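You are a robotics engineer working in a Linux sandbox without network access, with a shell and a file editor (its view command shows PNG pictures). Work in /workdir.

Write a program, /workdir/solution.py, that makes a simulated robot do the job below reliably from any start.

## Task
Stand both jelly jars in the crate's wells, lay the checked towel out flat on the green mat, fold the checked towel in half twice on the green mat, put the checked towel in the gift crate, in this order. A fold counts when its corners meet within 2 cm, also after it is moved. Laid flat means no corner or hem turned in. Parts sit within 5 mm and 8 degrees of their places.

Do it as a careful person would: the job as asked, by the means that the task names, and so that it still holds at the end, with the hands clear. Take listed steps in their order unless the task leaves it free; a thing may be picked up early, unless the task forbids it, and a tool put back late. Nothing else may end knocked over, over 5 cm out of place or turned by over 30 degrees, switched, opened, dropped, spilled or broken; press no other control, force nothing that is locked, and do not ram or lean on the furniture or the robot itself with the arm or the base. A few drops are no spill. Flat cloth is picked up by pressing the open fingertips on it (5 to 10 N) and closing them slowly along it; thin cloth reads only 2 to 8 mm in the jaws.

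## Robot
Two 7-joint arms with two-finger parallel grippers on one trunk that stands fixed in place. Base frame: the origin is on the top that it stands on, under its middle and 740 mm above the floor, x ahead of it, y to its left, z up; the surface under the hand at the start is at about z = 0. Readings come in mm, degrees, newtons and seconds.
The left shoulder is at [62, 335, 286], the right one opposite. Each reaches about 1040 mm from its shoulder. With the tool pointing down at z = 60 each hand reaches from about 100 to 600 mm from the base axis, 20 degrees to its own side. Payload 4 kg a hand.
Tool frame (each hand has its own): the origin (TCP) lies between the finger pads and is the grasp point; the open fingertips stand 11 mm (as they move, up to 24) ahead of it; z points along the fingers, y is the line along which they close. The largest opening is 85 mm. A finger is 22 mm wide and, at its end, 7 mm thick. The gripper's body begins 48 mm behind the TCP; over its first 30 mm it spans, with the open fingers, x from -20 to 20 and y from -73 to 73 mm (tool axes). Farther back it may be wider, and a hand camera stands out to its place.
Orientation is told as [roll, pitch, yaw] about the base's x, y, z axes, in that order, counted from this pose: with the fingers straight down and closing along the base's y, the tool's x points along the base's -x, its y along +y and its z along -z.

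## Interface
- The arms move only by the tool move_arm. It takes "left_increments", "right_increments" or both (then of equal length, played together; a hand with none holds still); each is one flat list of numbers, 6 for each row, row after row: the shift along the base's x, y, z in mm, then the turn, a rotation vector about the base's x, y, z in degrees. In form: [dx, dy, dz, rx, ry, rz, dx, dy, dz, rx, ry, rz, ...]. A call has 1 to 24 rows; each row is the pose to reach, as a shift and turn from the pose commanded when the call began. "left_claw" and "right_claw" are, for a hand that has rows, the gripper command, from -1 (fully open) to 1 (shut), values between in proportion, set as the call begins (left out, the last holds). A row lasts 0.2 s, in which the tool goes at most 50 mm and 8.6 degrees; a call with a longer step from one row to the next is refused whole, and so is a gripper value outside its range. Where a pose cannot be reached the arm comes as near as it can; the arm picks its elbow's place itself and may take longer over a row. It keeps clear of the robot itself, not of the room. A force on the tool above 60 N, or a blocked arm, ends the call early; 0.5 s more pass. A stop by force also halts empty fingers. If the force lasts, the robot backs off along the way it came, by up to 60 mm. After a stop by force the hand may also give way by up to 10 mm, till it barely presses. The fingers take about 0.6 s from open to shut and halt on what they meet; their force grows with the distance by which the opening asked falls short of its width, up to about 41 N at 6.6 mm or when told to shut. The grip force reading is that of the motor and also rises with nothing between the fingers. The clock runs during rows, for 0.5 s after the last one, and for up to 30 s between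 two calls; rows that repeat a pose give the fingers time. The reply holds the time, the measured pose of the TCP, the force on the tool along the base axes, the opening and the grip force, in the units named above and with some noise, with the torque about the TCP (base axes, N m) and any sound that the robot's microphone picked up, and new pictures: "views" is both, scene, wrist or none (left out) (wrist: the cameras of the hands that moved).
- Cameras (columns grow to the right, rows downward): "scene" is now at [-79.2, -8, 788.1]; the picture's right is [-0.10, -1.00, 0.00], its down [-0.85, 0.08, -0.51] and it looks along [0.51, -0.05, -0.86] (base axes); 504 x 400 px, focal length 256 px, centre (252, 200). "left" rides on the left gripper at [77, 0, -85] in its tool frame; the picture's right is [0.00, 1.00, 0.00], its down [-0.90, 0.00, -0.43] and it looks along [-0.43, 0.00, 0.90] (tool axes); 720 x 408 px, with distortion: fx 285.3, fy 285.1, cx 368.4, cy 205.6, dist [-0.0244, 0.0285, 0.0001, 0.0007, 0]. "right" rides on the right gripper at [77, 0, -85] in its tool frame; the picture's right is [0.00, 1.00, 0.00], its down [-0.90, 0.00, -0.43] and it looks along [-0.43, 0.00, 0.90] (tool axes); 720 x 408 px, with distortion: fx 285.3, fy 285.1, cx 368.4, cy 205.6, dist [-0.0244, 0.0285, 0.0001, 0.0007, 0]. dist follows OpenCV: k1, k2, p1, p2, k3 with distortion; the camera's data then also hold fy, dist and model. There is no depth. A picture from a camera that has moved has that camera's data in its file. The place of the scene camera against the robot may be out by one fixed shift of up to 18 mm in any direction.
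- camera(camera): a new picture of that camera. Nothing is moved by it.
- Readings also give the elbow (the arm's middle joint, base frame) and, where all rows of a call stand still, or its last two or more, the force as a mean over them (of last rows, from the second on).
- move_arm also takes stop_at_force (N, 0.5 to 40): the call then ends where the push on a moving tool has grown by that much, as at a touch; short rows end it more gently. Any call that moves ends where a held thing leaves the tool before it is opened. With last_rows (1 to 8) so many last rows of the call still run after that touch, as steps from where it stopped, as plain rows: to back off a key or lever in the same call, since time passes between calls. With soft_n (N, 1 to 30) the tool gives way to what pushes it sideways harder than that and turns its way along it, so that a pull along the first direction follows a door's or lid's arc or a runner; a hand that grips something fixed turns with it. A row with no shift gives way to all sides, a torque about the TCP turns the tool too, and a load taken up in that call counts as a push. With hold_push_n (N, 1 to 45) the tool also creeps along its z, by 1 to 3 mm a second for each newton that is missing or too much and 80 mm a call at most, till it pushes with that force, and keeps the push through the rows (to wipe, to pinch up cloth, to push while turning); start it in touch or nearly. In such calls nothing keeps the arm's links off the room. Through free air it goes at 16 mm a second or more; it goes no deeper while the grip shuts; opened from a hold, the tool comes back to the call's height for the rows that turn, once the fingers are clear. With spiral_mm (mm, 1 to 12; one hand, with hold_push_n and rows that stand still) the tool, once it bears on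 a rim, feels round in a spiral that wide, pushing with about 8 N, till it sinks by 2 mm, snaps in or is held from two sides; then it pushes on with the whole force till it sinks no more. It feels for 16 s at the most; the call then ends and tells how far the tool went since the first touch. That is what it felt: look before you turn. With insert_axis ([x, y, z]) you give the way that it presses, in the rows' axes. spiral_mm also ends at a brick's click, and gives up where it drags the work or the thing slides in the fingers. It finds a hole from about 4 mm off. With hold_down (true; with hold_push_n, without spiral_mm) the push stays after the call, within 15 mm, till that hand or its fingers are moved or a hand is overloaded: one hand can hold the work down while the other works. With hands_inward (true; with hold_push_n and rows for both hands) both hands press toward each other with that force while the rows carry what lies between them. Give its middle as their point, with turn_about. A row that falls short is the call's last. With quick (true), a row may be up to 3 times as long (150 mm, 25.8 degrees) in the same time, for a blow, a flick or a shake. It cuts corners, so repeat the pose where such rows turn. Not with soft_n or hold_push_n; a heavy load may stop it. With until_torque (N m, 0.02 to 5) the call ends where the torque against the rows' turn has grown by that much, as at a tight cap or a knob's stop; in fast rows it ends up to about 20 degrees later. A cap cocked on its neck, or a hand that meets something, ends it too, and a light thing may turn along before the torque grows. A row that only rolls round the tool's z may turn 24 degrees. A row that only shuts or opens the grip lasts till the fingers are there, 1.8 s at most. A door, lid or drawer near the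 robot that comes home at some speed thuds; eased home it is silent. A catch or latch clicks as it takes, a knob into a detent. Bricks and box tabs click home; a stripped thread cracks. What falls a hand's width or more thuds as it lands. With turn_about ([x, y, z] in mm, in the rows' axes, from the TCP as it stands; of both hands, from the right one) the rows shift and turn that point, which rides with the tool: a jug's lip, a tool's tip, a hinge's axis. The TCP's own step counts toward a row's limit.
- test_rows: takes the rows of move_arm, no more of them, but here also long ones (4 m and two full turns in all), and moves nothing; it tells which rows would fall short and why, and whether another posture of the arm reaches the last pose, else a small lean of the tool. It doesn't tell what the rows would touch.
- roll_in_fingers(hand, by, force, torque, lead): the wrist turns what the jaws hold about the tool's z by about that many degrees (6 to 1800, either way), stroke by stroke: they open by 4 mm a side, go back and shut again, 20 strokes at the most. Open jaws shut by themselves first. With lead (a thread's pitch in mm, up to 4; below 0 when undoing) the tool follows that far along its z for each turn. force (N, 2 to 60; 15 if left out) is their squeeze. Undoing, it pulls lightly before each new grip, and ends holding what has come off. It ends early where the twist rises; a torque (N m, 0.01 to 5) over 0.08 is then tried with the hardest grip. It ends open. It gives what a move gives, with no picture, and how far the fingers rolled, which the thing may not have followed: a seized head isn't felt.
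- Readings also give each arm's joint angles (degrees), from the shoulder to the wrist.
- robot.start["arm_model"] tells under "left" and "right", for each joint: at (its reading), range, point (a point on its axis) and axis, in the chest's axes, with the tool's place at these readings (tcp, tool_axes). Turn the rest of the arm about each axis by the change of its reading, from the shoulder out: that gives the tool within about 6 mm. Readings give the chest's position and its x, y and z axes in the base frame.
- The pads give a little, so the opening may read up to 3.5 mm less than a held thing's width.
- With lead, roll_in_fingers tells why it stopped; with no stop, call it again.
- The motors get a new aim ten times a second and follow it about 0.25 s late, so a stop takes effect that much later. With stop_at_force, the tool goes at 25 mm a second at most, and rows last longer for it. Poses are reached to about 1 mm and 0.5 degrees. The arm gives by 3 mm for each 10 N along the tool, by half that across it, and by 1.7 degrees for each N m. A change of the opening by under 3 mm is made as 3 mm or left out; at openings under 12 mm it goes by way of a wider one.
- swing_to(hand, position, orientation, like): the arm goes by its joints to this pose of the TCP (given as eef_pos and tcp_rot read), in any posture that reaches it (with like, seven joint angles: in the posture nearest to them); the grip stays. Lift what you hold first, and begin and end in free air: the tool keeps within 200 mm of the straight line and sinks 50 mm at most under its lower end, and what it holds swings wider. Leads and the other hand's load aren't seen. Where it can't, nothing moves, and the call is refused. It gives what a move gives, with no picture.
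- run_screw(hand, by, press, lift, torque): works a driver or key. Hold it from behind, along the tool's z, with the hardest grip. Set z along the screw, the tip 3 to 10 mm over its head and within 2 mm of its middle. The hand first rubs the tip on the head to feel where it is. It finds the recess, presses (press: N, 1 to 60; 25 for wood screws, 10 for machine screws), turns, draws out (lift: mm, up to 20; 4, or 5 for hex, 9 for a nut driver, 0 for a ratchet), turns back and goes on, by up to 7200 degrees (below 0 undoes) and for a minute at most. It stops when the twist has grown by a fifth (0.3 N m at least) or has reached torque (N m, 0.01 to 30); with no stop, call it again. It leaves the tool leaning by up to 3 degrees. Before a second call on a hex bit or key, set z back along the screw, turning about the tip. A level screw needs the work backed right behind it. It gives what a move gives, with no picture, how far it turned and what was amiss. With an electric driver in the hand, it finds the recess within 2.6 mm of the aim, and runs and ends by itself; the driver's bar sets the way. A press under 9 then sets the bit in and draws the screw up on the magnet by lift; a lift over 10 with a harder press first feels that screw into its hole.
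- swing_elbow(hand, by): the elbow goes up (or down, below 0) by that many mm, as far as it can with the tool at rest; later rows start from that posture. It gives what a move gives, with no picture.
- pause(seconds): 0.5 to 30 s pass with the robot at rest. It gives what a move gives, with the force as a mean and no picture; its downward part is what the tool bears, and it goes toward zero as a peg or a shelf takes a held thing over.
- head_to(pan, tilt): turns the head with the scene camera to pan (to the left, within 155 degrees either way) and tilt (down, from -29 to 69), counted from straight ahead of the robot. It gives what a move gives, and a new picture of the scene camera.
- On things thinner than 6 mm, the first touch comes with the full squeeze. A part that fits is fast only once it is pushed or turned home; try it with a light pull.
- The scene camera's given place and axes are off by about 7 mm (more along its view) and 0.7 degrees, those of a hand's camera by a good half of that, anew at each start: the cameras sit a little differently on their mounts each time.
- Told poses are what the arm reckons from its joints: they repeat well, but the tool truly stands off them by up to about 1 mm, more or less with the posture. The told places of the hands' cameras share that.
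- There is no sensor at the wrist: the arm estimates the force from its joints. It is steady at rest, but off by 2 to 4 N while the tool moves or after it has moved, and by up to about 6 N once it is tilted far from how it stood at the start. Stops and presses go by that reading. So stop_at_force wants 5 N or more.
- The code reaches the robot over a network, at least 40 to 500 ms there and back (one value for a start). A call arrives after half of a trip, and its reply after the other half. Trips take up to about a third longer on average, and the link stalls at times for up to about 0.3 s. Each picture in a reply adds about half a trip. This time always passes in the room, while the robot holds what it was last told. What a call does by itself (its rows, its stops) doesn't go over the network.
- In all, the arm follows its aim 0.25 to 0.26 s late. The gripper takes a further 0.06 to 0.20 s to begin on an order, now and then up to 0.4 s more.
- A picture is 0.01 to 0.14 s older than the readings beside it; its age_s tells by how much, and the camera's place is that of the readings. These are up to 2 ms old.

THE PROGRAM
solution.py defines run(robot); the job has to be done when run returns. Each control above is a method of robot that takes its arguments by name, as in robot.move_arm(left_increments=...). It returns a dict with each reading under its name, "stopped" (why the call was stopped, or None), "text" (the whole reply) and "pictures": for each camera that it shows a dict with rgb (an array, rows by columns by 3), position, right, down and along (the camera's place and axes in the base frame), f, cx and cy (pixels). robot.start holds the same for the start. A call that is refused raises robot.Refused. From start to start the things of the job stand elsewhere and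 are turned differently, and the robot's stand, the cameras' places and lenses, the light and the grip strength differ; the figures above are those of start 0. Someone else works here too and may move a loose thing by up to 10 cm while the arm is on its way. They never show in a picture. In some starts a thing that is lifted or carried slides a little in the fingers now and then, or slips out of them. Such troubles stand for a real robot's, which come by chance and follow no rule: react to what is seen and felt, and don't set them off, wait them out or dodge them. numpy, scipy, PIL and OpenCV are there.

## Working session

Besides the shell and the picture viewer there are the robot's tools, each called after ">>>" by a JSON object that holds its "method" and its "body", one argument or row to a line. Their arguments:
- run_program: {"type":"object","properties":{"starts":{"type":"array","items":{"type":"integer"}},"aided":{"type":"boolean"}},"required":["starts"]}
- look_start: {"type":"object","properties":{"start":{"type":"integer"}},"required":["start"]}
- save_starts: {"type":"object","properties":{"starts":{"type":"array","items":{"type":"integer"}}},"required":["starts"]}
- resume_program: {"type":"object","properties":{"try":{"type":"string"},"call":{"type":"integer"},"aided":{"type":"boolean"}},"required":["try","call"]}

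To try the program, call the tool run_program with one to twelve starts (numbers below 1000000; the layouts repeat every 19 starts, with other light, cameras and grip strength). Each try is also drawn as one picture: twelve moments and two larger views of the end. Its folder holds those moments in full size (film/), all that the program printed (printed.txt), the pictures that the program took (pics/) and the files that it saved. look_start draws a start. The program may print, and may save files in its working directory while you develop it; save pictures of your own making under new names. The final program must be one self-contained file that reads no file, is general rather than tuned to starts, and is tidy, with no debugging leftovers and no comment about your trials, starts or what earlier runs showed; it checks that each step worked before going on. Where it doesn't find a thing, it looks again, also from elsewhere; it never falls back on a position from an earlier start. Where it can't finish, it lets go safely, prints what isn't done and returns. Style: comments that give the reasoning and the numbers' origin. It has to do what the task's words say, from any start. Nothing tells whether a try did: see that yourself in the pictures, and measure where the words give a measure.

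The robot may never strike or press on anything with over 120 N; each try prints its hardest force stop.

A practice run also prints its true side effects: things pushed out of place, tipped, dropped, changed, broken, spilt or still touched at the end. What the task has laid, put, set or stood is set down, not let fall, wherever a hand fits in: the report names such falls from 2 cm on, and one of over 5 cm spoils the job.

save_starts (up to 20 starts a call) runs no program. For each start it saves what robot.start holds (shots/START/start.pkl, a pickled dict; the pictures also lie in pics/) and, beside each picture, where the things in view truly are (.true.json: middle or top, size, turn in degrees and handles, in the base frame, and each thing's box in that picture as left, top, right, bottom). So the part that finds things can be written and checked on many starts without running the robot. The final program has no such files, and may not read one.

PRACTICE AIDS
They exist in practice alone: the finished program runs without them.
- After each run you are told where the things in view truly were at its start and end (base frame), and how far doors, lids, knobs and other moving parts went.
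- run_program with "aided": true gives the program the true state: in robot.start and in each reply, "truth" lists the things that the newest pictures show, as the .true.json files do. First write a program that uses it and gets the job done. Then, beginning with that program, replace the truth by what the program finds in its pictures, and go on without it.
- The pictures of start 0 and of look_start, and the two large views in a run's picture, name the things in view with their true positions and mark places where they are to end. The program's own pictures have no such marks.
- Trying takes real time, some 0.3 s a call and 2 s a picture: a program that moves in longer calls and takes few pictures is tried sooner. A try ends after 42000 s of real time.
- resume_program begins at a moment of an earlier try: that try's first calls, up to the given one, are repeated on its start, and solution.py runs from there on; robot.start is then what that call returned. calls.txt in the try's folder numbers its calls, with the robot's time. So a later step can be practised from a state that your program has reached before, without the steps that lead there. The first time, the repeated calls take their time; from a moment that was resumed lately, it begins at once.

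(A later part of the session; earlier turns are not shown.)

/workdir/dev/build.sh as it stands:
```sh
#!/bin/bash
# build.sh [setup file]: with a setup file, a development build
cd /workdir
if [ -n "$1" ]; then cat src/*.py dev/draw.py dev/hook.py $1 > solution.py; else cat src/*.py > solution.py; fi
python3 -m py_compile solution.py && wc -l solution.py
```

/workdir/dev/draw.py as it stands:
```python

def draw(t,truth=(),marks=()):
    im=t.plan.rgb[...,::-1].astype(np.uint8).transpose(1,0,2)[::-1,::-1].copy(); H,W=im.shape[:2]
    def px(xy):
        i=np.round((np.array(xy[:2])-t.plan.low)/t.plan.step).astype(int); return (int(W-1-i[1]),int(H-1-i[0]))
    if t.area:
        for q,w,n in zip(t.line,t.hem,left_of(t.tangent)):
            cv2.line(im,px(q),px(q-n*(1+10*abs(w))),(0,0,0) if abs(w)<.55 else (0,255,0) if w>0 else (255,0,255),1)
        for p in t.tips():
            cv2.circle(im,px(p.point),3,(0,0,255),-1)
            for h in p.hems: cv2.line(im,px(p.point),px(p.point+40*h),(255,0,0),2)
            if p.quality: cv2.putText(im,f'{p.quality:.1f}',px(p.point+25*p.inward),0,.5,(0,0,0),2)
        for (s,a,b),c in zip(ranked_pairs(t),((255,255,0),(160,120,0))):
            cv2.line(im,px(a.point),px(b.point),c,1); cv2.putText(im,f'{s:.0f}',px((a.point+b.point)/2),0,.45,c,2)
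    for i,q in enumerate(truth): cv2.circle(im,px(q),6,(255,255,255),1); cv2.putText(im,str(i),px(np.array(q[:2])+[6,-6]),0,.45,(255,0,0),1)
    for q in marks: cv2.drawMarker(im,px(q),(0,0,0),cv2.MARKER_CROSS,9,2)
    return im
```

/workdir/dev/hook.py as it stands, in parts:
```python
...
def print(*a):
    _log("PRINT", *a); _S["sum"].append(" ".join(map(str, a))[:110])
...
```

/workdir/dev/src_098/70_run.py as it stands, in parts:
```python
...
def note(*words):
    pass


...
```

>>> {"method": "run_program", "body": {
  "starts": [5,8,10,11,14,285,290,292,294,295,287,301],
  "aided": true
}}

```text
start 5: the program ran to its end; ended at 200 s after 72 calls; force stops 0; side effects: none; picture: runs/099_start5/film.png
truly, at the start (base frame, mm): cactus jelly jar middle [276.0, 435.0, 41.0], turned -103.0 degrees; cactus jelly jar middle [405.0, 373.0, 41.0], turned 177.0 degrees; checked towel middle [578.0, -328.0, 23.0], its own corners [[662.0, -442.0, 20.0], [566.0, -426.0, 1.0], [465.0, -234.0, 9.0], [634.0, -407.0, 37.0]], 21% lying open; green mat top [285.0, -220.0, 2.0], turned 90.0 degrees; gift crate top [269.0, 185.0, 5.0], turned 90.0 degrees; gift crate middle [303.0, 185.0, 20.0], turned 90.0 degrees
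truly, at the end (base frame, mm): cactus jelly jar middle [440.0, 253.0, 46.0], turned 169.0 degrees; cactus jelly jar middle [438.0, 119.0, 46.0], turned 171.0 degrees; checked towel middle [578.0, -328.0, 23.0], its own corners [[662.0, -442.0, 20.0], [566.0, -426.0, 1.0], [465.0, -234.0, 9.0], [634.0, -407.0, 37.0]], 21% lying open; green mat top [285.0, -220.0, 2.0], turned 90.0 degrees; gift crate top [269.0, 185.0, 5.0], turned 90.0 degrees; gift crate middle [303.0, 185.0, 20.0], turned 90.0 degrees; press lid middle [348.0, 565.0, 21.0], turned 90.0 degrees
stock 1,0,4 | stock 1,1,0 | stock 0,0,0 | sim 200s wall 689s

start 8: the program ran to its end; ended at 246 s after 80 calls; force stops 0; side effects: none; picture: runs/099_start8/film.png
truly, at the start (base frame, mm): cactus jelly jar middle [602.0, 107.0, 41.0], turned -107.0 degrees; cactus jelly jar middle [385.0, 293.0, 41.0], turned -155.0 degrees; checked towel middle [609.0, -328.0, 17.0], its own corners [[696.0, -443.0, 1.0], [609.0, -446.0, 1.0], [575.0, -245.0, 1.0], [663.0, -223.0, 1.0]], 29% lying open; green mat top [285.0, -320.0, 2.0], turned 90.0 degrees; gift crate top [269.0, 85.0, 5.0], turned 90.0 degrees; gift crate middle [303.0, 85.0, 20.0], turned 90.0 degrees
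truly, at the end (base frame, mm): cactus jelly jar middle [442.0, 151.0, 46.0], turned 11.0 degrees; cactus jelly jar middle [441.0, 17.0, 46.0], turned -149.0 degrees; checked towel middle [609.0, -328.0, 17.0], its own corners [[696.0, -443.0, 1.0], [609.0, -446.0, 1.0], [575.0, -245.0, 1.0], [663.0, -223.0, 1.0]], 29% lying open; green mat top [285.0, -320.0, 2.0], turned 90.0 degrees; gift crate top [269.0, 85.0, 5.0], turned 90.0 degrees; gift crate middle [303.0, 85.0, 20.0], turned 90.0 degrees; press lid middle [347.0, 465.0, 21.0], turned 90.0 degrees
stock 1,0,3 | stock 1,1,0 | stock 0,0,0 | sim 246s wall 790s

start 10: the program ran to its end; ended at 258 s after 94 calls; force stops 0; side effects: none; picture: runs/099_start10/film.png
truly, at the start (base frame, mm): cactus jelly jar middle [503.0, 331.0, 41.0], turned -52.0 degrees; cactus jelly jar middle [343.0, 267.0, 41.0], turned 154.0 degrees; checked towel middle [579.0, -367.0, 21.0], its own corners [[683.0, -474.0, 15.0], [629.0, -474.0, 19.0], [497.0, -275.0, 1.0], [633.0, -388.0, 48.0]], 23% lying open; green mat top [285.0, -320.0, 2.0], turned 90.0 degrees; gift crate top [269.0, 85.0, 5.0], turned 90.0 degrees; gift crate middle [303.0, 85.0, 20.0], turned 90.0 degrees
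truly, at the end (base frame, mm): cactus jelly jar middle [437.0, 20.0, 46.0], turned -51.0 degrees; cactus jelly jar middle [439.0, 154.0, 46.0], turned 101.0 degrees; checked towel middle [579.0, -367.0, 21.0], its own corners [[683.0, -474.0, 15.0], [629.0, -474.0, 19.0], [497.0, -275.0, 1.0], [633.0, -388.0, 48.0]], 23% lying open; green mat top [285.0, -320.0, 2.0], turned 90.0 degrees; gift crate top [267.0, 84.0, 5.0], turned 90.0 degrees; gift crate middle [301.0, 85.0, 20.0], turned 90.0 degrees; press lid middle [347.0, 465.0, 21.0], turned 90.0 degrees
stock 1,0,3 | Trying a jar again: the fingers cannot get round the jar | stock 1,0,3 | stock 1,1,0 | stock 0,0,0 | sim 258s wall 860s

start 11: the program ran to its end; ended at 193 s after 71 calls; force stops 0; side effects: none; picture: runs/099_start11/film.png
truly, at the start (base frame, mm): cactus jelly jar middle [503.0, 233.0, 41.0], turned 82.0 degrees; cactus jelly jar middle [267.0, 314.0, 41.0], turned -141.0 degrees; checked towel middle [531.0, -277.0, 20.0], its own corners [[663.0, -339.0, 12.0], [572.0, -373.0, 1.0], [395.0, -270.0, 3.0], [617.0, -300.0, 25.0]], 23% lying open; green mat top [235.0, -270.0, 2.0], turned 90.0 degrees; gift crate top [219.0, 135.0, 5.0], turned 90.0 degrees; gift crate middle [253.0, 135.0, 20.0], turned 90.0 degrees
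truly, at the end (base frame, mm): cactus jelly jar middle [387.0, 69.0, 46.0], turned 96.0 degrees; cactus jelly jar middle [389.0, 202.0, 46.0], turned -41.0 degrees; checked towel middle [531.0, -277.0, 20.0], its own corners [[663.0, -339.0, 12.0], [572.0, -373.0, 1.0], [395.0, -270.0, 3.0], [617.0, -300.0, 25.0]], 23% lying open; green mat top [235.0, -270.0, 2.0], turned 90.0 degrees; gift crate top [218.0, 134.0, 5.0], turned 90.0 degrees; gift crate middle [252.0, 134.0, 20.0], turned 90.0 degrees; press lid middle [298.0, 515.0, 21.0], turned 90.0 degrees
stock 1,0,4 | stock 1,1,0 | stock 0,0,0 | sim 193s wall 670s

start 14: the program ran to its end; ended at 235 s after 75 calls; force stops 0; side effects: none; picture: runs/099_start14/film.png
truly, at the start (base frame, mm): cactus jelly jar middle [352.0, 363.0, 41.0], turned 134.0 degrees; cactus jelly jar middle [241.0, 369.0, 41.0], turned 99.0 degrees; checked towel middle [567.0, -307.0, 21.0], its own corners [[688.0, -391.0, 6.0], [610.0, -407.0, 1.0], [472.0, -226.0, 1.0], [613.0, -372.0, 38.0]], 21% lying open; green mat top [235.0, -270.0, 2.0], turned 90.0 degrees; gift crate top [219.0, 135.0, 5.0], turned 90.0 degrees; gift crate middle [253.0, 135.0, 20.0], turned 90.0 degrees
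truly, at the end (base frame, mm): cactus jelly jar middle [391.0, 69.0, 46.0], turned 128.0 degrees; cactus jelly jar middle [392.0, 202.0, 46.0], turned -34.0 degrees; checked towel middle [567.0, -307.0, 21.0], its own corners [[688.0, -391.0, 6.0], [610.0, -407.0, 1.0], [472.0, -226.0, 1.0], [613.0, -372.0, 38.0]], 21% lying open; green mat top [235.0, -270.0, 2.0], turned 90.0 degrees; gift crate top [219.0, 135.0, 5.0], turned 90.0 degrees; gift crate middle [253.0, 135.0, 20.0], turned 90.0 degrees; press lid middle [298.0, 515.0, 21.0], turned 90.0 degrees
stock 1,0,3 | stock 1,1,0 | stock 0,0,0 | sim 235s wall 789s

start 285: the program ran to its end; ended at 209 s after 73 calls; force stops 0; side effects: none; picture: runs/099_start285/film.png
truly, at the start (base frame, mm): cactus jelly jar middle [569.0, 264.0, 41.0], turned -40.0 degrees; cactus jelly jar middle [442.0, 357.0, 41.0], turned 64.0 degrees; checked towel middle [578.0, -309.0, 25.0], its own corners [[684.0, -408.0, 25.0], [593.0, -399.0, 1.0], [488.0, -209.0, 1.0], [617.0, -369.0, 46.0]], 19% lying open; green mat top [285.0, -220.0, 2.0], turned 90.0 degrees; gift crate top [269.0, 185.0, 5.0], turned 90.0 degrees; gift crate middle [303.0, 185.0, 20.0], turned 90.0 degrees
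truly, at the end (base frame, mm): cactus jelly jar middle [440.0, 252.0, 46.0], turned 55.0 degrees; cactus jelly jar middle [439.0, 118.0, 46.0], turned 69.0 degrees; checked towel middle [578.0, -309.0, 25.0], its own corners [[684.0, -408.0, 25.0], [593.0, -399.0, 1.0], [488.0, -209.0, 1.0], [617.0, -369.0, 46.0]], 19% lying open; green mat top [285.0, -220.0, 2.0], turned 90.0 degrees; gift crate top [269.0, 185.0, 5.0], turned 90.0 degrees; gift crate middle [303.0, 185.0, 20.0], turned 90.0 degrees; press lid middle [348.0, 565.0, 21.0], turned 90.0 degrees
stock 1,0,4 | stock 1,1,0 | stock 0,0,0 | sim 209s wall 684s

start 290: the program ran to its end; ended at 240 s after 76 calls; force stops 0; side effects: none; picture: runs/099_start290/film.png
truly, at the start (base frame, mm): cactus jelly jar middle [276.0, 435.0, 41.0], turned -103.0 degrees; cactus jelly jar middle [405.0, 373.0, 41.0], turned 177.0 degrees; checked towel middle [578.0, -328.0, 23.0], its own corners [[662.0, -442.0, 20.0], [566.0, -426.0, 1.0], [465.0, -234.0, 9.0], [634.0, -407.0, 37.0]], 21% lying open; green mat top [285.0, -220.0, 2.0], turned 90.0 degrees; gift crate top [269.0, 185.0, 5.0], turned 90.0 degrees; gift crate middle [303.0, 185.0, 20.0], turned 90.0 degrees
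truly, at the end (base frame, mm): cactus jelly jar middle [442.0, 252.0, 46.0], turned 169.0 degrees; cactus jelly jar middle [441.0, 118.0, 46.0], turned 156.0 degrees; checked towel middle [578.0, -328.0, 23.0], its own corners [[662.0, -442.0, 20.0], [566.0, -426.0, 1.0], [465.0, -234.0, 9.0], [634.0, -407.0, 37.0]], 21% lying open; green mat top [285.0, -220.0, 2.0], turned 90.0 degrees; gift crate top [269.0, 185.0, 5.0], turned 90.0 degrees; gift crate middle [303.0, 185.0, 20.0], turned 90.0 degrees; press lid middle [347.0, 565.0, 21.0], turned 90.0 degrees
stock 1,0,6 | stock 1,1,0 | stock 0,0,0 | sim 239s wall 805s

start 292: the program ran to its end; ended at 122 s after 44 calls; force stops 0; side effects: none; picture: runs/099_start292/film.png
truly, at the start (base frame, mm): cactus jelly jar middle [473.0, 343.0, 41.0], turned 130.0 degrees; cactus jelly jar middle [281.0, 343.0, 41.0], turned -121.0 degrees; checked towel middle [612.0, -312.0, 19.0], its own corners [[735.0, -411.0, 16.0], [636.0, -414.0, 5.0], [522.0, -248.0, 1.0], [665.0, -242.0, 24.0]], 22% lying open; green mat top [285.0, -270.0, 2.0], turned 90.0 degrees; gift crate top [269.0, 135.0, 5.0], turned 90.0 degrees; gift crate middle [303.0, 135.0, 20.0], turned 90.0 degrees
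truly, at the end (base frame, mm): cactus jelly jar middle [439.0, 68.0, 46.0], turned 129.0 degrees; cactus jelly jar middle [439.0, 203.0, 46.0], turned -113.0 degrees; checked towel middle [612.0, -312.0, 19.0], its own corners [[735.0, -411.0, 16.0], [636.0, -414.0, 5.0], [522.0, -248.0, 1.0], [665.0, -242.0, 24.0]], 22% lying open; green mat top [285.0, -270.0, 2.0], turned 90.0 degrees; gift crate top [269.0, 135.0, 5.0], turned 90.0 degrees; gift crate middle [303.0, 135.0, 20.0], turned 90.0 degrees; press lid middle [348.0, 515.0, 21.0], turned 90.0 degrees
stock 1,1,0 | stock 0,0,0 | sim 122s wall 413s

start 294: the program ran to its end; ended at 211 s after 74 calls; force stops 0; side effects: none; picture: runs/099_start294/film.png
truly, at the start (base frame, mm): cactus jelly jar middle [477.0, 364.0, 41.0], turned 172.0 degrees; cactus jelly jar middle [312.0, 368.0, 41.0], turned -85.0 degrees; checked towel middle [553.0, -285.0, 24.0], its own corners [[637.0, -416.0, 14.0], [543.0, -401.0, 1.0], [441.0, -173.0, 3.0], [610.0, -253.0, 54.0]], 23% lying open; green mat top [285.0, -220.0, 2.0], turned 90.0 degrees; gift crate top [269.0, 185.0, 5.0], turned 90.0 degrees; gift crate middle [303.0, 185.0, 20.0], turned 90.0 degrees
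truly, at the end (base frame, mm): cactus jelly jar middle [440.0, 118.0, 46.0], turned 169.0 degrees; cactus jelly jar middle [441.0, 253.0, 46.0], turned 152.0 degrees; checked towel middle [553.0, -285.0, 24.0], its own corners [[637.0, -416.0, 14.0], [543.0, -401.0, 1.0], [441.0, -173.0, 3.0], [610.0, -253.0, 54.0]], 23% lying open; green mat top [285.0, -220.0, 2.0], turned 90.0 degrees; gift crate top [269.0, 185.0, 5.0], turned 90.0 degrees; gift crate middle [303.0, 185.0, 20.0], turned 90.0 degrees; press lid middle [348.0, 565.0, 21.0], turned 90.0 degrees
stock 1,0,4 | stock 1,1,0 | stock 0,0,0 | sim 211s wall 708s

start 295: the program ran to its end; ended at 180 s after 68 calls; force stops 0; side effects: none; picture: runs/099_start295/film.png
truly, at the start (base frame, mm): cactus jelly jar middle [503.0, 331.0, 41.0], turned -52.0 degrees; cactus jelly jar middle [343.0, 267.0, 41.0], turned 154.0 degrees; checked towel middle [579.0, -367.0, 21.0], its own corners [[683.0, -474.0, 15.0], [629.0, -474.0, 19.0], [496.0, -275.0, 1.0], [633.0, -389.0, 48.0]], 23% lying open; green mat top [285.0, -320.0, 2.0], turned 90.0 degrees; gift crate top [269.0, 85.0, 5.0], turned 90.0 degrees; gift crate middle [303.0, 85.0, 20.0], turned 90.0 degrees
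truly, at the end (base frame, mm): cactus jelly jar middle [439.0, 154.0, 46.0], turned -79.0 degrees; cactus jelly jar middle [437.0, 20.0, 46.0], turned 169.0 degrees; checked towel middle [579.0, -367.0, 21.0], its own corners [[683.0, -474.0, 15.0], [629.0, -474.0, 19.0], [496.0, -275.0, 1.0], [633.0, -389.0, 48.0]], 23% lying open; green mat top [285.0, -320.0, 2.0], turned 90.0 degrees; gift crate top [268.0, 85.0, 5.0], turned 90.0 degrees; gift crate middle [302.0, 85.0, 20.0], turned 90.0 degrees; press lid middle [347.0, 465.0, 21.0], turned 90.0 degrees
stock 1,0,3 | stock 1,1,0 | stock 0,0,0 | sim 180s wall 633s

start 287: the program ran to its end; ended at 178 s after 71 calls; force stops 0; side effects: none; picture: runs/099_start287/film.png
truly, at the start (base frame, mm): cactus jelly jar middle [558.0, 366.0, 41.0], turned 148.0 degrees; cactus jelly jar middle [370.0, 410.0, 41.0], turned -112.0 degrees; checked towel middle [608.0, -293.0, 25.0], its own corners [[690.0, -415.0, 14.0], [601.0, -389.0, 12.0], [572.0, -209.0, 4.0], [649.0, -346.0, 46.0]], 19% lying open; green mat top [285.0, -220.0, 2.0], turned 90.0 degrees; gift crate top [269.0, 185.0, 5.0], turned 90.0 degrees; gift crate middle [303.0, 185.0, 20.0], turned 90.0 degrees
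truly, at the end (base frame, mm): cactus jelly jar middle [439.0, 118.0, 46.0], turned 146.0 degrees; cactus jelly jar middle [441.0, 251.0, 46.0], turned 136.0 degrees; checked towel middle [608.0, -293.0, 25.0], its own corners [[690.0, -415.0, 14.0], [601.0, -389.0, 12.0], [572.0, -209.0, 4.0], [649.0, -346.0, 46.0]], 19% lying open; green mat top [285.0, -220.0, 2.0], turned 90.0 degrees; gift crate top [269.0, 185.0, 5.0], turned 90.0 degrees; gift crate middle [303.0, 185.0, 20.0], turned 90.0 degrees; press lid middle [348.0, 565.0, 21.0], turned 90.0 degrees
stock 1,0,5 | stock 1,1,0 | stock 0,0,0 | sim 178s wall 594s

start 301: the program ran to its end; ended at 185 s after 68 calls; force stops 0; side effects: none; picture: runs/099_start301/film.png
truly, at the start (base frame, mm): cactus jelly jar middle [236.0, 285.0, 41.0], turned 85.0 degrees; cactus jelly jar middle [469.0, 362.0, 41.0], turned 150.0 degrees; checked towel middle [536.0, -354.0, 20.0], its own corners [[625.0, -412.0, 1.0], [514.0, -468.0, 1.0], [469.0, -250.0, 1.0], [627.0, -359.0, 1.0]], 22% lying open; green mat top [235.0, -270.0, 2.0], turned 90.0 degrees; gift crate top [219.0, 135.0, 5.0], turned 90.0 degrees; gift crate middle [253.0, 135.0, 20.0], turned 90.0 degrees
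truly, at the end (base frame, mm): cactus jelly jar middle [390.0, 69.0, 46.0], turned 101.0 degrees; cactus jelly jar middle [391.0, 202.0, 46.0], turned 78.0 degrees; checked towel middle [536.0, -354.0, 20.0], its own corners [[625.0, -412.0, 1.0], [514.0, -468.0, 1.0], [469.0, -250.0, 1.0], [627.0, -359.0, 1.0]], 22% lying open; green mat top [235.0, -270.0, 2.0], turned 90.0 degrees; gift crate top [219.0, 135.0, 5.0], turned 90.0 degrees; gift crate middle [253.0, 135.0, 20.0], turned 90.0 degrees; press lid middle [298.0, 515.0, 21.0], turned 90.0 degrees
stock 1,0,2 | stock 1,1,0 | stock 0,0,0 | sim 184s wall 633s
```

```bash
cd /workdir; dev/build.sh; grep -c "note(\|DEV_" solution.py; md5sum solution.py; cp solution.py dev/clean_100.py
```

```text
1995 solution.py
0
d5488fdbbe72c7693ad60ec57eb56b36  solution.py
```

>>> {"method": "run_program", "body": {
  "starts": [304,305,307,308,309,310,312,314,315,317,320,322],
  "aided": false
}}

```text
start 304: the program ran to its end; ended at 549 s after 213 calls; force stops 0; side effects: none; picture: runs/100_start304/film.png
truly, at the start (base frame, mm): cactus jelly jar middle [569.0, 264.0, 41.0], turned -40.0 degrees; cactus jelly jar middle [442.0, 357.0, 41.0], turned 64.0 degrees; checked towel middle [578.0, -309.0, 25.0], its own corners [[684.0, -408.0, 25.0], [593.0, -399.0, 1.0], [488.0, -209.0, 1.0], [617.0, -369.0, 46.0]], 19% lying open; green mat top [285.0, -220.0, 2.0], turned 90.0 degrees; gift crate top [269.0, 185.0, 5.0], turned 90.0 degrees; gift crate middle [303.0, 185.0, 20.0], turned 90.0 degrees
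truly, at the end (base frame, mm): cactus jelly jar middle [438.0, 117.0, 46.0], turned -33.0 degrees; cactus jelly jar middle [440.0, 251.0, 46.0], turned 61.0 degrees; checked towel middle [264.0, 185.0, 10.0], its own corners [[152.0, 237.0, 10.0], [160.0, 238.0, 21.0], [158.0, 250.0, 6.0], [157.0, 246.0, 10.0]], 27% lying open; green mat top [285.0, -220.0, 2.0], turned 90.0 degrees; gift crate top [269.0, 185.0, 5.0], turned 90.0 degrees; gift crate middle [303.0, 185.0, 20.0], turned 90.0 degrees
Trying a jar again: stopped in row 3 (left hand): the held thing left the tool; the commanded pose is now the measured one
Both jars stand in their wells.
The towel lies flat on the mat.
It is folded twice.
It lies in the crate.

start 305: the program ran to its end; ended at 952 s after 380 calls; force stops 0; side effects: none; picture: runs/100_start305/film.png
truly, at the start (base frame, mm): cactus jelly jar middle [537.0, 324.0, 41.0], turned -132.0 degrees; cactus jelly jar middle [447.0, 370.0, 41.0], turned 177.0 degrees; checked towel middle [593.0, -257.0, 26.0], its own corners [[711.0, -332.0, 23.0], [637.0, -345.0, 1.0], [519.0, -190.0, 2.0], [674.0, -308.0, 37.0]], 19% lying open; green mat top [285.0, -220.0, 2.0], turned 90.0 degrees; gift crate top [269.0, 185.0, 5.0], turned 90.0 degrees; gift crate middle [303.0, 185.0, 20.0], turned 90.0 degrees
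truly, at the end (base frame, mm): cactus jelly jar middle [438.0, 118.0, 46.0], turned -130.0 degrees; cactus jelly jar middle [439.0, 253.0, 46.0], turned 172.0 degrees; checked towel middle [268.0, 187.0, 8.0], its own corners [[164.0, 256.0, 13.0], [161.0, 255.0, 11.0], [161.0, 248.0, 8.0], [164.0, 250.0, 6.0]], 27% lying open; green mat top [285.0, -220.0, 2.0], turned 90.0 degrees; gift crate top [269.0, 185.0, 5.0], turned 90.0 degrees; gift crate middle [303.0, 185.0, 20.0], turned 90.0 degrees
Both jars stand in their wells.
The towel lies flat on the mat.
It is folded twice.
Beginning the towel again: the square's layers have slid apart
The towel lies flat on the mat.
It is folded twice.
It lies in the crate.

start 307: the program ran to its end; ended at 719 s after 293 calls; force stops 0; side effects: none; picture: runs/100_start307/film.png
truly, at the start (base frame, mm): cactus jelly jar middle [414.0, 348.0, 41.0], turned -21.0 degrees; cactus jelly jar middle [305.0, 411.0, 41.0], turned -103.0 degrees; checked towel middle [564.0, -214.0, 24.0], its own corners [[678.0, -309.0, 15.0], [581.0, -306.0, 11.0], [468.0, -123.0, 3.0], [620.0, -260.0, 58.0]], 20% lying open; green mat top [285.0, -220.0, 2.0], turned 90.0 degrees; gift crate top [269.0, 185.0, 5.0], turned 90.0 degrees; gift crate middle [303.0, 185.0, 20.0], turned 90.0 degrees
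truly, at the end (base frame, mm): cactus jelly jar middle [438.0, 119.0, 46.0], turned -27.0 degrees; cactus jelly jar middle [439.0, 253.0, 46.0], turned -121.0 degrees; checked towel middle [268.0, 187.0, 9.0], its own corners [[164.0, 254.0, 17.0], [163.0, 255.0, 16.0], [164.0, 249.0, 10.0], [165.0, 250.0, 8.0]], 27% lying open; green mat top [285.0, -220.0, 2.0], turned 90.0 degrees; gift crate top [269.0, 185.0, 5.0], turned 90.0 degrees; gift crate middle [303.0, 185.0, 20.0], turned 90.0 degrees
Both jars stand in their wells.
Trying the towel again: the fingers shut on nothing
The towel lies flat on the mat.
It is folded twice.
It lies in the crate.

start 308: the program ran to its end; ended at 505 s after 212 calls; force stops 0; side effects: none; picture: runs/100_start308/film.png
truly, at the start (base frame, mm): cactus jelly jar middle [558.0, 291.0, 41.0], turned 145.0 degrees; cactus jelly jar middle [402.0, 381.0, 41.0], turned -11.0 degrees; checked towel middle [635.0, -311.0, 22.0], its own corners [[725.0, -433.0, 18.0], [639.0, -435.0, 1.0], [592.0, -214.0, 1.0], [697.0, -307.0, 3.0]], 21% lying open; green mat top [285.0, -270.0, 2.0], turned 90.0 degrees; gift crate top [269.0, 135.0, 5.0], turned 90.0 degrees; gift crate middle [303.0, 135.0, 20.0], turned 90.0 degrees
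truly, at the end (base frame, mm): cactus jelly jar middle [439.0, 67.0, 46.0], turned 150.0 degrees; cactus jelly jar middle [440.0, 200.0, 46.0], turned -19.0 degrees; checked towel middle [266.0, 132.0, 8.0], its own corners [[164.0, 195.0, 15.0], [160.0, 192.0, 16.0], [156.0, 191.0, 10.0], [161.0, 195.0, 6.0]], 26% lying open; green mat top [285.0, -270.0, 2.0], turned 90.0 degrees; gift crate top [269.0, 135.0, 5.0], turned 90.0 degrees; gift crate middle [303.0, 135.0, 20.0], turned 90.0 degrees
Both jars stand in their wells.
Trying the towel again: the left hand fell short
The towel lies flat on the mat.
It is folded twice.
It lies in the crate.

start 309: the program ran to its end; ended at 1820 s after 751 calls; force stops 0; side effects: none; picture: runs/100_start309/film.png
truly, at the start (base frame, mm): cactus jelly jar middle [276.0, 435.0, 41.0], turned -103.0 degrees; cactus jelly jar middle [405.0, 373.0, 41.0], turned 177.0 degrees; checked towel middle [578.0, -328.0, 23.0], its own corners [[662.0, -442.0, 20.0], [566.0, -426.0, 1.0], [465.0, -234.0, 9.0], [634.0, -407.0, 37.0]], 21% lying open; green mat top [285.0, -220.0, 2.0], turned 90.0 degrees; gift crate top [269.0, 185.0, 5.0], turned 90.0 degrees; gift crate middle [303.0, 185.0, 20.0], turned 90.0 degrees
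truly, at the end (base frame, mm): cactus jelly jar middle [439.0, 251.0, 46.0], turned -124.0 degrees; cactus jelly jar middle [439.0, 118.0, 46.0], turned 171.0 degrees; checked towel middle [440.0, -215.0, 4.0], its own corners [[298.0, -430.0, 8.0], [584.0, -425.0, 1.0], [591.0, -6.0, 1.0], [318.0, -18.0, 24.0]], 94% lying open; green mat top [285.0, -220.0, 2.0], turned 90.0 degrees; gift crate top [269.0, 185.0, 5.0], turned 90.0 degrees; gift crate middle [303.0, 185.0, 20.0], turned 90.0 degrees
Both jars stand in their wells.
Not done: the towel, as the towel does not lie flat.

start 310: the program ran to its end; ended at 463 s after 159 calls; force stops 0; side effects: none; picture: runs/100_start310/film.png
truly, at the start (base frame, mm): cactus jelly jar middle [602.0, 305.0, 41.0], turned 139.0 degrees; cactus jelly jar middle [216.0, 349.0, 41.0], turned 72.0 degrees; checked towel middle [526.0, -273.0, 22.0], its own corners [[584.0, -413.0, 12.0], [505.0, -369.0, 3.0], [470.0, -180.0, 3.0], [581.0, -290.0, 43.0]], 22% lying open; green mat top [285.0, -220.0, 2.0], turned 90.0 degrees; gift crate top [269.0, 185.0, 5.0], turned 90.0 degrees; gift crate middle [303.0, 185.0, 20.0], turned 90.0 degrees
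truly, at the end (base frame, mm): cactus jelly jar middle [439.0, 117.0, 46.0], turned 142.0 degrees; cactus jelly jar middle [218.0, 317.0, 47.0], turned 65.0 degrees; checked towel middle [526.0, -273.0, 22.0], its own corners [[584.0, -413.0, 12.0], [505.0, -369.0, 3.0], [470.0, -180.0, 3.0], [581.0, -290.0, 43.0]], 22% lying open; green mat top [285.0, -220.0, 2.0], turned 90.0 degrees; gift crate top [269.0, 184.0, 5.0], turned 90.0 degrees; gift crate middle [303.0, 184.0, 20.0], turned 90.0 degrees
Trying a jar again: stopped in row 1 (left hand): the held thing left the tool; the commanded pose is now the measured one
Trying a jar again: the jar does not lie where it was seen
Trying a jar again: the jar does not lie where it was seen
Trying a jar again: the jar does not lie where it was seen
Trying a jar again: the jar does not lie where it was seen
Trying a jar again: the jar does not lie where it was seen
Trying a jar again: the jar does not lie where it was seen
Trying a jar again: the jar does not lie where it was seen
Trying a jar again: the jar does not lie where it was seen
Not done: the jars and the towel, as a jar is not in its well.

start 312: the program ran to its end; ended at 491 s after 193 calls; force stops 0; side effects: none; picture: runs/100_start312/film.png
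truly, at the start (base frame, mm): cactus jelly jar middle [602.0, 107.0, 41.0], turned -107.0 degrees; cactus jelly jar middle [385.0, 293.0, 41.0], turned -155.0 degrees; checked towel middle [609.0, -328.0, 17.0], its own corners [[696.0, -443.0, 1.0], [609.0, -446.0, 1.0], [575.0, -245.0, 1.0], [663.0, -223.0, 1.0]], 29% lying open; green mat top [285.0, -320.0, 2.0], turned 90.0 degrees; gift crate top [269.0, 85.0, 5.0], turned 90.0 degrees; press lid middle [347.0, 465.0, 21.0], turned 90.0 degrees; press base middle [310.0, 680.0, 14.0], turned 90.0 degrees; press lever middle [190.0, 430.0, 25.0], turned 180.0 degrees; post rack middle [395.0, 845.0, 10.0], turned 90.0 degrees
truly, at the end (base frame, mm): cactus jelly jar middle [439.0, 18.0, 46.0], turned -84.0 degrees; cactus jelly jar middle [438.0, 152.0, 46.0], turned -147.0 degrees; checked towel middle [267.0, 89.0, 9.0], its own corners [[158.0, 158.0, 10.0], [165.0, 154.0, 11.0], [164.0, 163.0, 6.0], [164.0, 156.0, 8.0]], 26% lying open; green mat top [285.0, -320.0, 2.0], turned 90.0 degrees; gift crate top [269.0, 85.0, 5.0], turned 90.0 degrees; gift crate middle [303.0, 85.0, 20.0], turned 90.0 degrees
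Both jars stand in their wells.
The towel lies flat on the mat.
It is folded twice.
It lies in the crate.

start 314: the program ran to its end; ended at 757 s after 291 calls; force stops 0; side effects: none; picture: runs/100_start314/film.png
truly, at the start (base frame, mm): cactus jelly jar middle [503.0, 331.0, 41.0], turned -52.0 degrees; cactus jelly jar middle [343.0, 267.0, 41.0], turned 154.0 degrees; checked towel middle [579.0, -367.0, 21.0], its own corners [[683.0, -474.0, 15.0], [629.0, -474.0, 19.0], [496.0, -275.0, 1.0], [633.0, -389.0, 48.0]], 23% lying open; green mat top [285.0, -320.0, 2.0], turned 90.0 degrees; gift crate top [269.0, 85.0, 5.0], turned 90.0 degrees; gift crate middle [303.0, 85.0, 20.0], turned 90.0 degrees
truly, at the end (base frame, mm): cactus jelly jar middle [441.0, 152.0, 46.0], turned -51.0 degrees; cactus jelly jar middle [440.0, 18.0, 46.0], turned 167.0 degrees; checked towel middle [269.0, 87.0, 9.0], its own corners [[167.0, 153.0, 6.0], [166.0, 154.0, 8.0], [164.0, 152.0, 8.0], [169.0, 150.0, 12.0]], 26% lying open; green mat top [285.0, -320.0, 2.0], turned 90.0 degrees; gift crate top [269.0, 85.0, 5.0], turned 90.0 degrees; gift crate middle [303.0, 85.0, 20.0], turned 90.0 degrees
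Both jars stand in their wells.
Trying the towel again: stopped in row 7 (right hand): the held thing left the tool; the commanded pose is now the measured one
The towel lies flat on the mat.
It is folded twice.
It lies in the crate.

start 315: the program ran to its end; ended at 598 s after 227 calls; force stops 0; side effects: none; picture: runs/100_start315/film.png
truly, at the start (base frame, mm): cactus jelly jar middle [503.0, 233.0, 41.0], turned 82.0 degrees; cactus jelly jar middle [267.0, 314.0, 41.0], turned -141.0 degrees; checked towel middle [531.0, -277.0, 20.0], its own corners [[663.0, -339.0, 12.0], [572.0, -373.0, 1.0], [395.0, -270.0, 3.0], [617.0, -300.0, 25.0]], 23% lying open; green mat top [235.0, -270.0, 2.0], turned 90.0 degrees; gift crate top [219.0, 135.0, 5.0], turned 90.0 degrees; gift crate middle [253.0, 135.0, 20.0], turned 90.0 degrees
truly, at the end (base frame, mm): cactus jelly jar middle [388.0, 68.0, 46.0], turned 101.0 degrees; cactus jelly jar middle [388.0, 202.0, 46.0], turned -136.0 degrees; checked towel middle [215.0, 144.0, 9.0], its own corners [[112.0, 215.0, 6.0], [109.0, 209.0, 10.0], [112.0, 217.0, 11.0], [118.0, 216.0, 12.0]], 27% lying open; green mat top [235.0, -270.0, 2.0], turned 90.0 degrees; gift crate top [219.0, 135.0, 5.0], turned 90.0 degrees; gift crate middle [253.0, 135.0, 20.0], turned 90.0 degrees
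Trying a jar again: stopped in row 3 (left hand): the held thing left the tool; the commanded pose is now the measured one
Both jars stand in their wells.
The towel lies flat on the mat.
It is folded twice.
It lies in the crate.

start 317: the program ran to its end; ended at 915 s after 356 calls; force stops 0; side effects: none; picture: runs/100_start317/film.png
truly, at the start (base frame, mm): cactus jelly jar middle [398.0, 402.0, 41.0], turned 110.0 degrees; cactus jelly jar middle [280.0, 395.0, 41.0], turned 137.0 degrees; checked towel middle [547.0, -245.0, 26.0], its own corners [[677.0, -310.0, 22.0], [586.0, -331.0, 1.0], [494.0, -194.0, 70.0], [634.0, -262.0, 36.0]], 19% lying open; green mat top [285.0, -220.0, 2.0], turned 90.0 degrees; gift crate top [269.0, 185.0, 5.0], turned 90.0 degrees; gift crate middle [303.0, 185.0, 20.0], turned 90.0 degrees
truly, at the end (base frame, mm): cactus jelly jar middle [439.0, 118.0, 46.0], turned 149.0 degrees; cactus jelly jar middle [440.0, 252.0, 46.0], turned 121.0 degrees; checked towel middle [265.0, 187.0, 9.0], its own corners [[167.0, 254.0, 22.0], [164.0, 254.0, 23.0], [159.0, 253.0, 7.0], [160.0, 248.0, 6.0]], 26% lying open; green mat top [285.0, -220.0, 2.0], turned 90.0 degrees; gift crate top [269.0, 185.0, 5.0], turned 90.0 degrees; gift crate middle [303.0, 185.0, 20.0], turned 90.0 degrees
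Both jars stand in their wells.
Trying the towel again: the towel slipped from the fingers
The towel lies flat on the mat.
It is folded twice.
It lies in the crate.

start 320: the program ran to its end; ended at 477 s after 196 calls; force stops 0; side effects: none; picture: runs/100_start320/film.png
truly, at the start (base frame, mm): cactus jelly jar middle [236.0, 285.0, 41.0], turned 85.0 degrees; cactus jelly jar middle [469.0, 362.0, 41.0], turned 150.0 degrees; checked towel middle [536.0, -354.0, 20.0], its own corners [[625.0, -412.0, 1.0], [515.0, -468.0, 1.0], [469.0, -250.0, 1.0], [627.0, -359.0, 1.0]], 22% lying open; green mat top [235.0, -270.0, 2.0], turned 90.0 degrees; gift crate top [219.0, 135.0, 5.0], turned 90.0 degrees; gift crate middle [253.0, 135.0, 20.0], turned 90.0 degrees
truly, at the end (base frame, mm): cactus jelly jar middle [390.0, 68.0, 46.0], turned 101.0 degrees; cactus jelly jar middle [389.0, 202.0, 46.0], turned 146.0 degrees; checked towel middle [213.0, 135.0, 9.0], its own corners [[107.0, 198.0, 9.0], [113.0, 196.0, 19.0], [108.0, 204.0, 6.0], [104.0, 196.0, 7.0]], 27% lying open; green mat top [235.0, -270.0, 2.0], turned 90.0 degrees; gift crate top [219.0, 135.0, 5.0], turned 90.0 degrees; gift crate middle [253.0, 135.0, 20.0], turned 90.0 degrees
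Trying a jar again: stopped in row 3 (left hand): the held thing left the tool; the commanded pose is now the measured one
Both jars stand in their wells.
The towel lies flat on the mat.
It is folded twice.
It lies in the crate.

start 322: the program ran to its end; ended at 569 s after 228 calls; force stops 0; side effects: none; picture: runs/100_start322/film.png
truly, at the start (base frame, mm): cactus jelly jar middle [502.0, 362.0, 41.0], turned 11.0 degrees; cactus jelly jar middle [308.0, 383.0, 41.0], turned 7.0 degrees; checked towel middle [579.0, -340.0, 27.0], its own corners [[660.0, -450.0, 19.0], [568.0, -422.0, 4.0], [536.0, -258.0, 1.0], [565.0, -369.0, 61.0]], 18% lying open; green mat top [285.0, -220.0, 2.0], turned 90.0 degrees; gift crate top [269.0, 185.0, 5.0], turned 90.0 degrees; gift crate middle [303.0, 185.0, 20.0], turned 90.0 degrees
truly, at the end (base frame, mm): cactus jelly jar middle [441.0, 119.0, 46.0], turned 7.0 degrees; cactus jelly jar middle [440.0, 253.0, 46.0], turned -4.0 degrees; checked towel middle [280.0, 185.0, 8.0], its own corners [[170.0, 250.0, 9.0], [180.0, 248.0, 16.0], [176.0, 253.0, 7.0], [173.0, 251.0, 8.0]], 27% lying open; green mat top [285.0, -220.0, 2.0], turned 90.0 degrees; gift crate top [269.0, 185.0, 5.0], turned 90.0 degrees; gift crate middle [303.0, 185.0, 20.0], turned 90.0 degrees
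Both jars stand in their wells.
The towel lies flat on the mat.
It is folded twice.
It lies in the crate.
```

```bash
cd /workdir; python3 - <<'E'
import numpy as np
C={304:[[152,237,10],[160,238,21],[158,250,6],[157,246,10]],305:[[164,256,13],[161,255,11],[161,248,8],[164,250,6]],307:[[164,254,17],[163,255,16],[164,249,10],[165,250,8]],308:[[164,195,15],[160,192,16],[156,191,10],[161,195,6]],312:[[158,158,10],[165,154,11],[164,163,6],[164,156,8]],314:[[167,153,6],[166,154,8],[164,152,8],[169,150,12]],315:[[112,215,6],[109,209,10],[112,217,11],[118,216,12]],317:[[167,254,22],[164,254,23],[159,253,7],[160,248,6]],320:[[107,198,9],[113,196,19],[108,204,6],[104,196,7]],322:[[170,250,9],[180,248,16],[176,253,7],[173,251,8]]}
for k,c in C.items():
    c=np.array(c,float); print(k, 'max3d %.1f'%np.linalg.norm(c[:,None]-c,axis=-1).max(), 'max2d %.1f'%np.linalg.norm(c[:,None,:2]-c[:,:2],axis=-1).max())
E
ls runs/100_start310/pics | head -40; ls runs/100_start309/pics | wc -l; head -c 1500 runs/100_start310/pics/$(ls runs/100_start310/pics | grep json | sed -n 8p)
```

```text
304 max3d 19.3 max2d 14.3
305 max3d 9.9 max2d 8.5
307 max3d 9.9 max2d 6.1
308 max3d 10.5 max2d 8.9
312 max3d 10.3 max2d 9.1
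314 max3d 7.0 max2d 5.4
315 max3d 11.6 max2d 11.4
317 max3d 18.5 max2d 9.2
320 max3d 16.1 max2d 9.4
322 max3d 12.4 max2d 10.2
000_left.json
000_left.png
000_right.json
000_right.png
000_scene.json
000_scene.png
004_left.json
004_left.png
004_right.json
004_right.png
007_left.json
007_left.png
007_right.json
007_right.png
008_left.json
008_left.png
008_right.json
008_right.png
012_left.json
012_left.png
013_left.json
013_left.png
015_left.json
015_left.png
028_left.json
028_left.png
028_right.json
028_right.png
030_left.json
030_left.png
031_left.json
031_left.png
042_left.json
042_left.png
042_right.json
042_right.png
045_left.json
045_left.png
048_left.json
048_left.png
234
{"position": [453.6, 244.0, 420.0], "right": [0.0018, -1.0, 0.0002], "down": [-0.9716, -0.0018, 0.2365], "along": [-0.2365, -0.0006, -0.9716], "f": 285.3, "cx": 368.4, "cy": 205.6, "fy": 285.1, "dist": [-0.0244, 0.0285, 0.0001, 0.0007, 0], "model": "radial", "age_s": 0.019}
```

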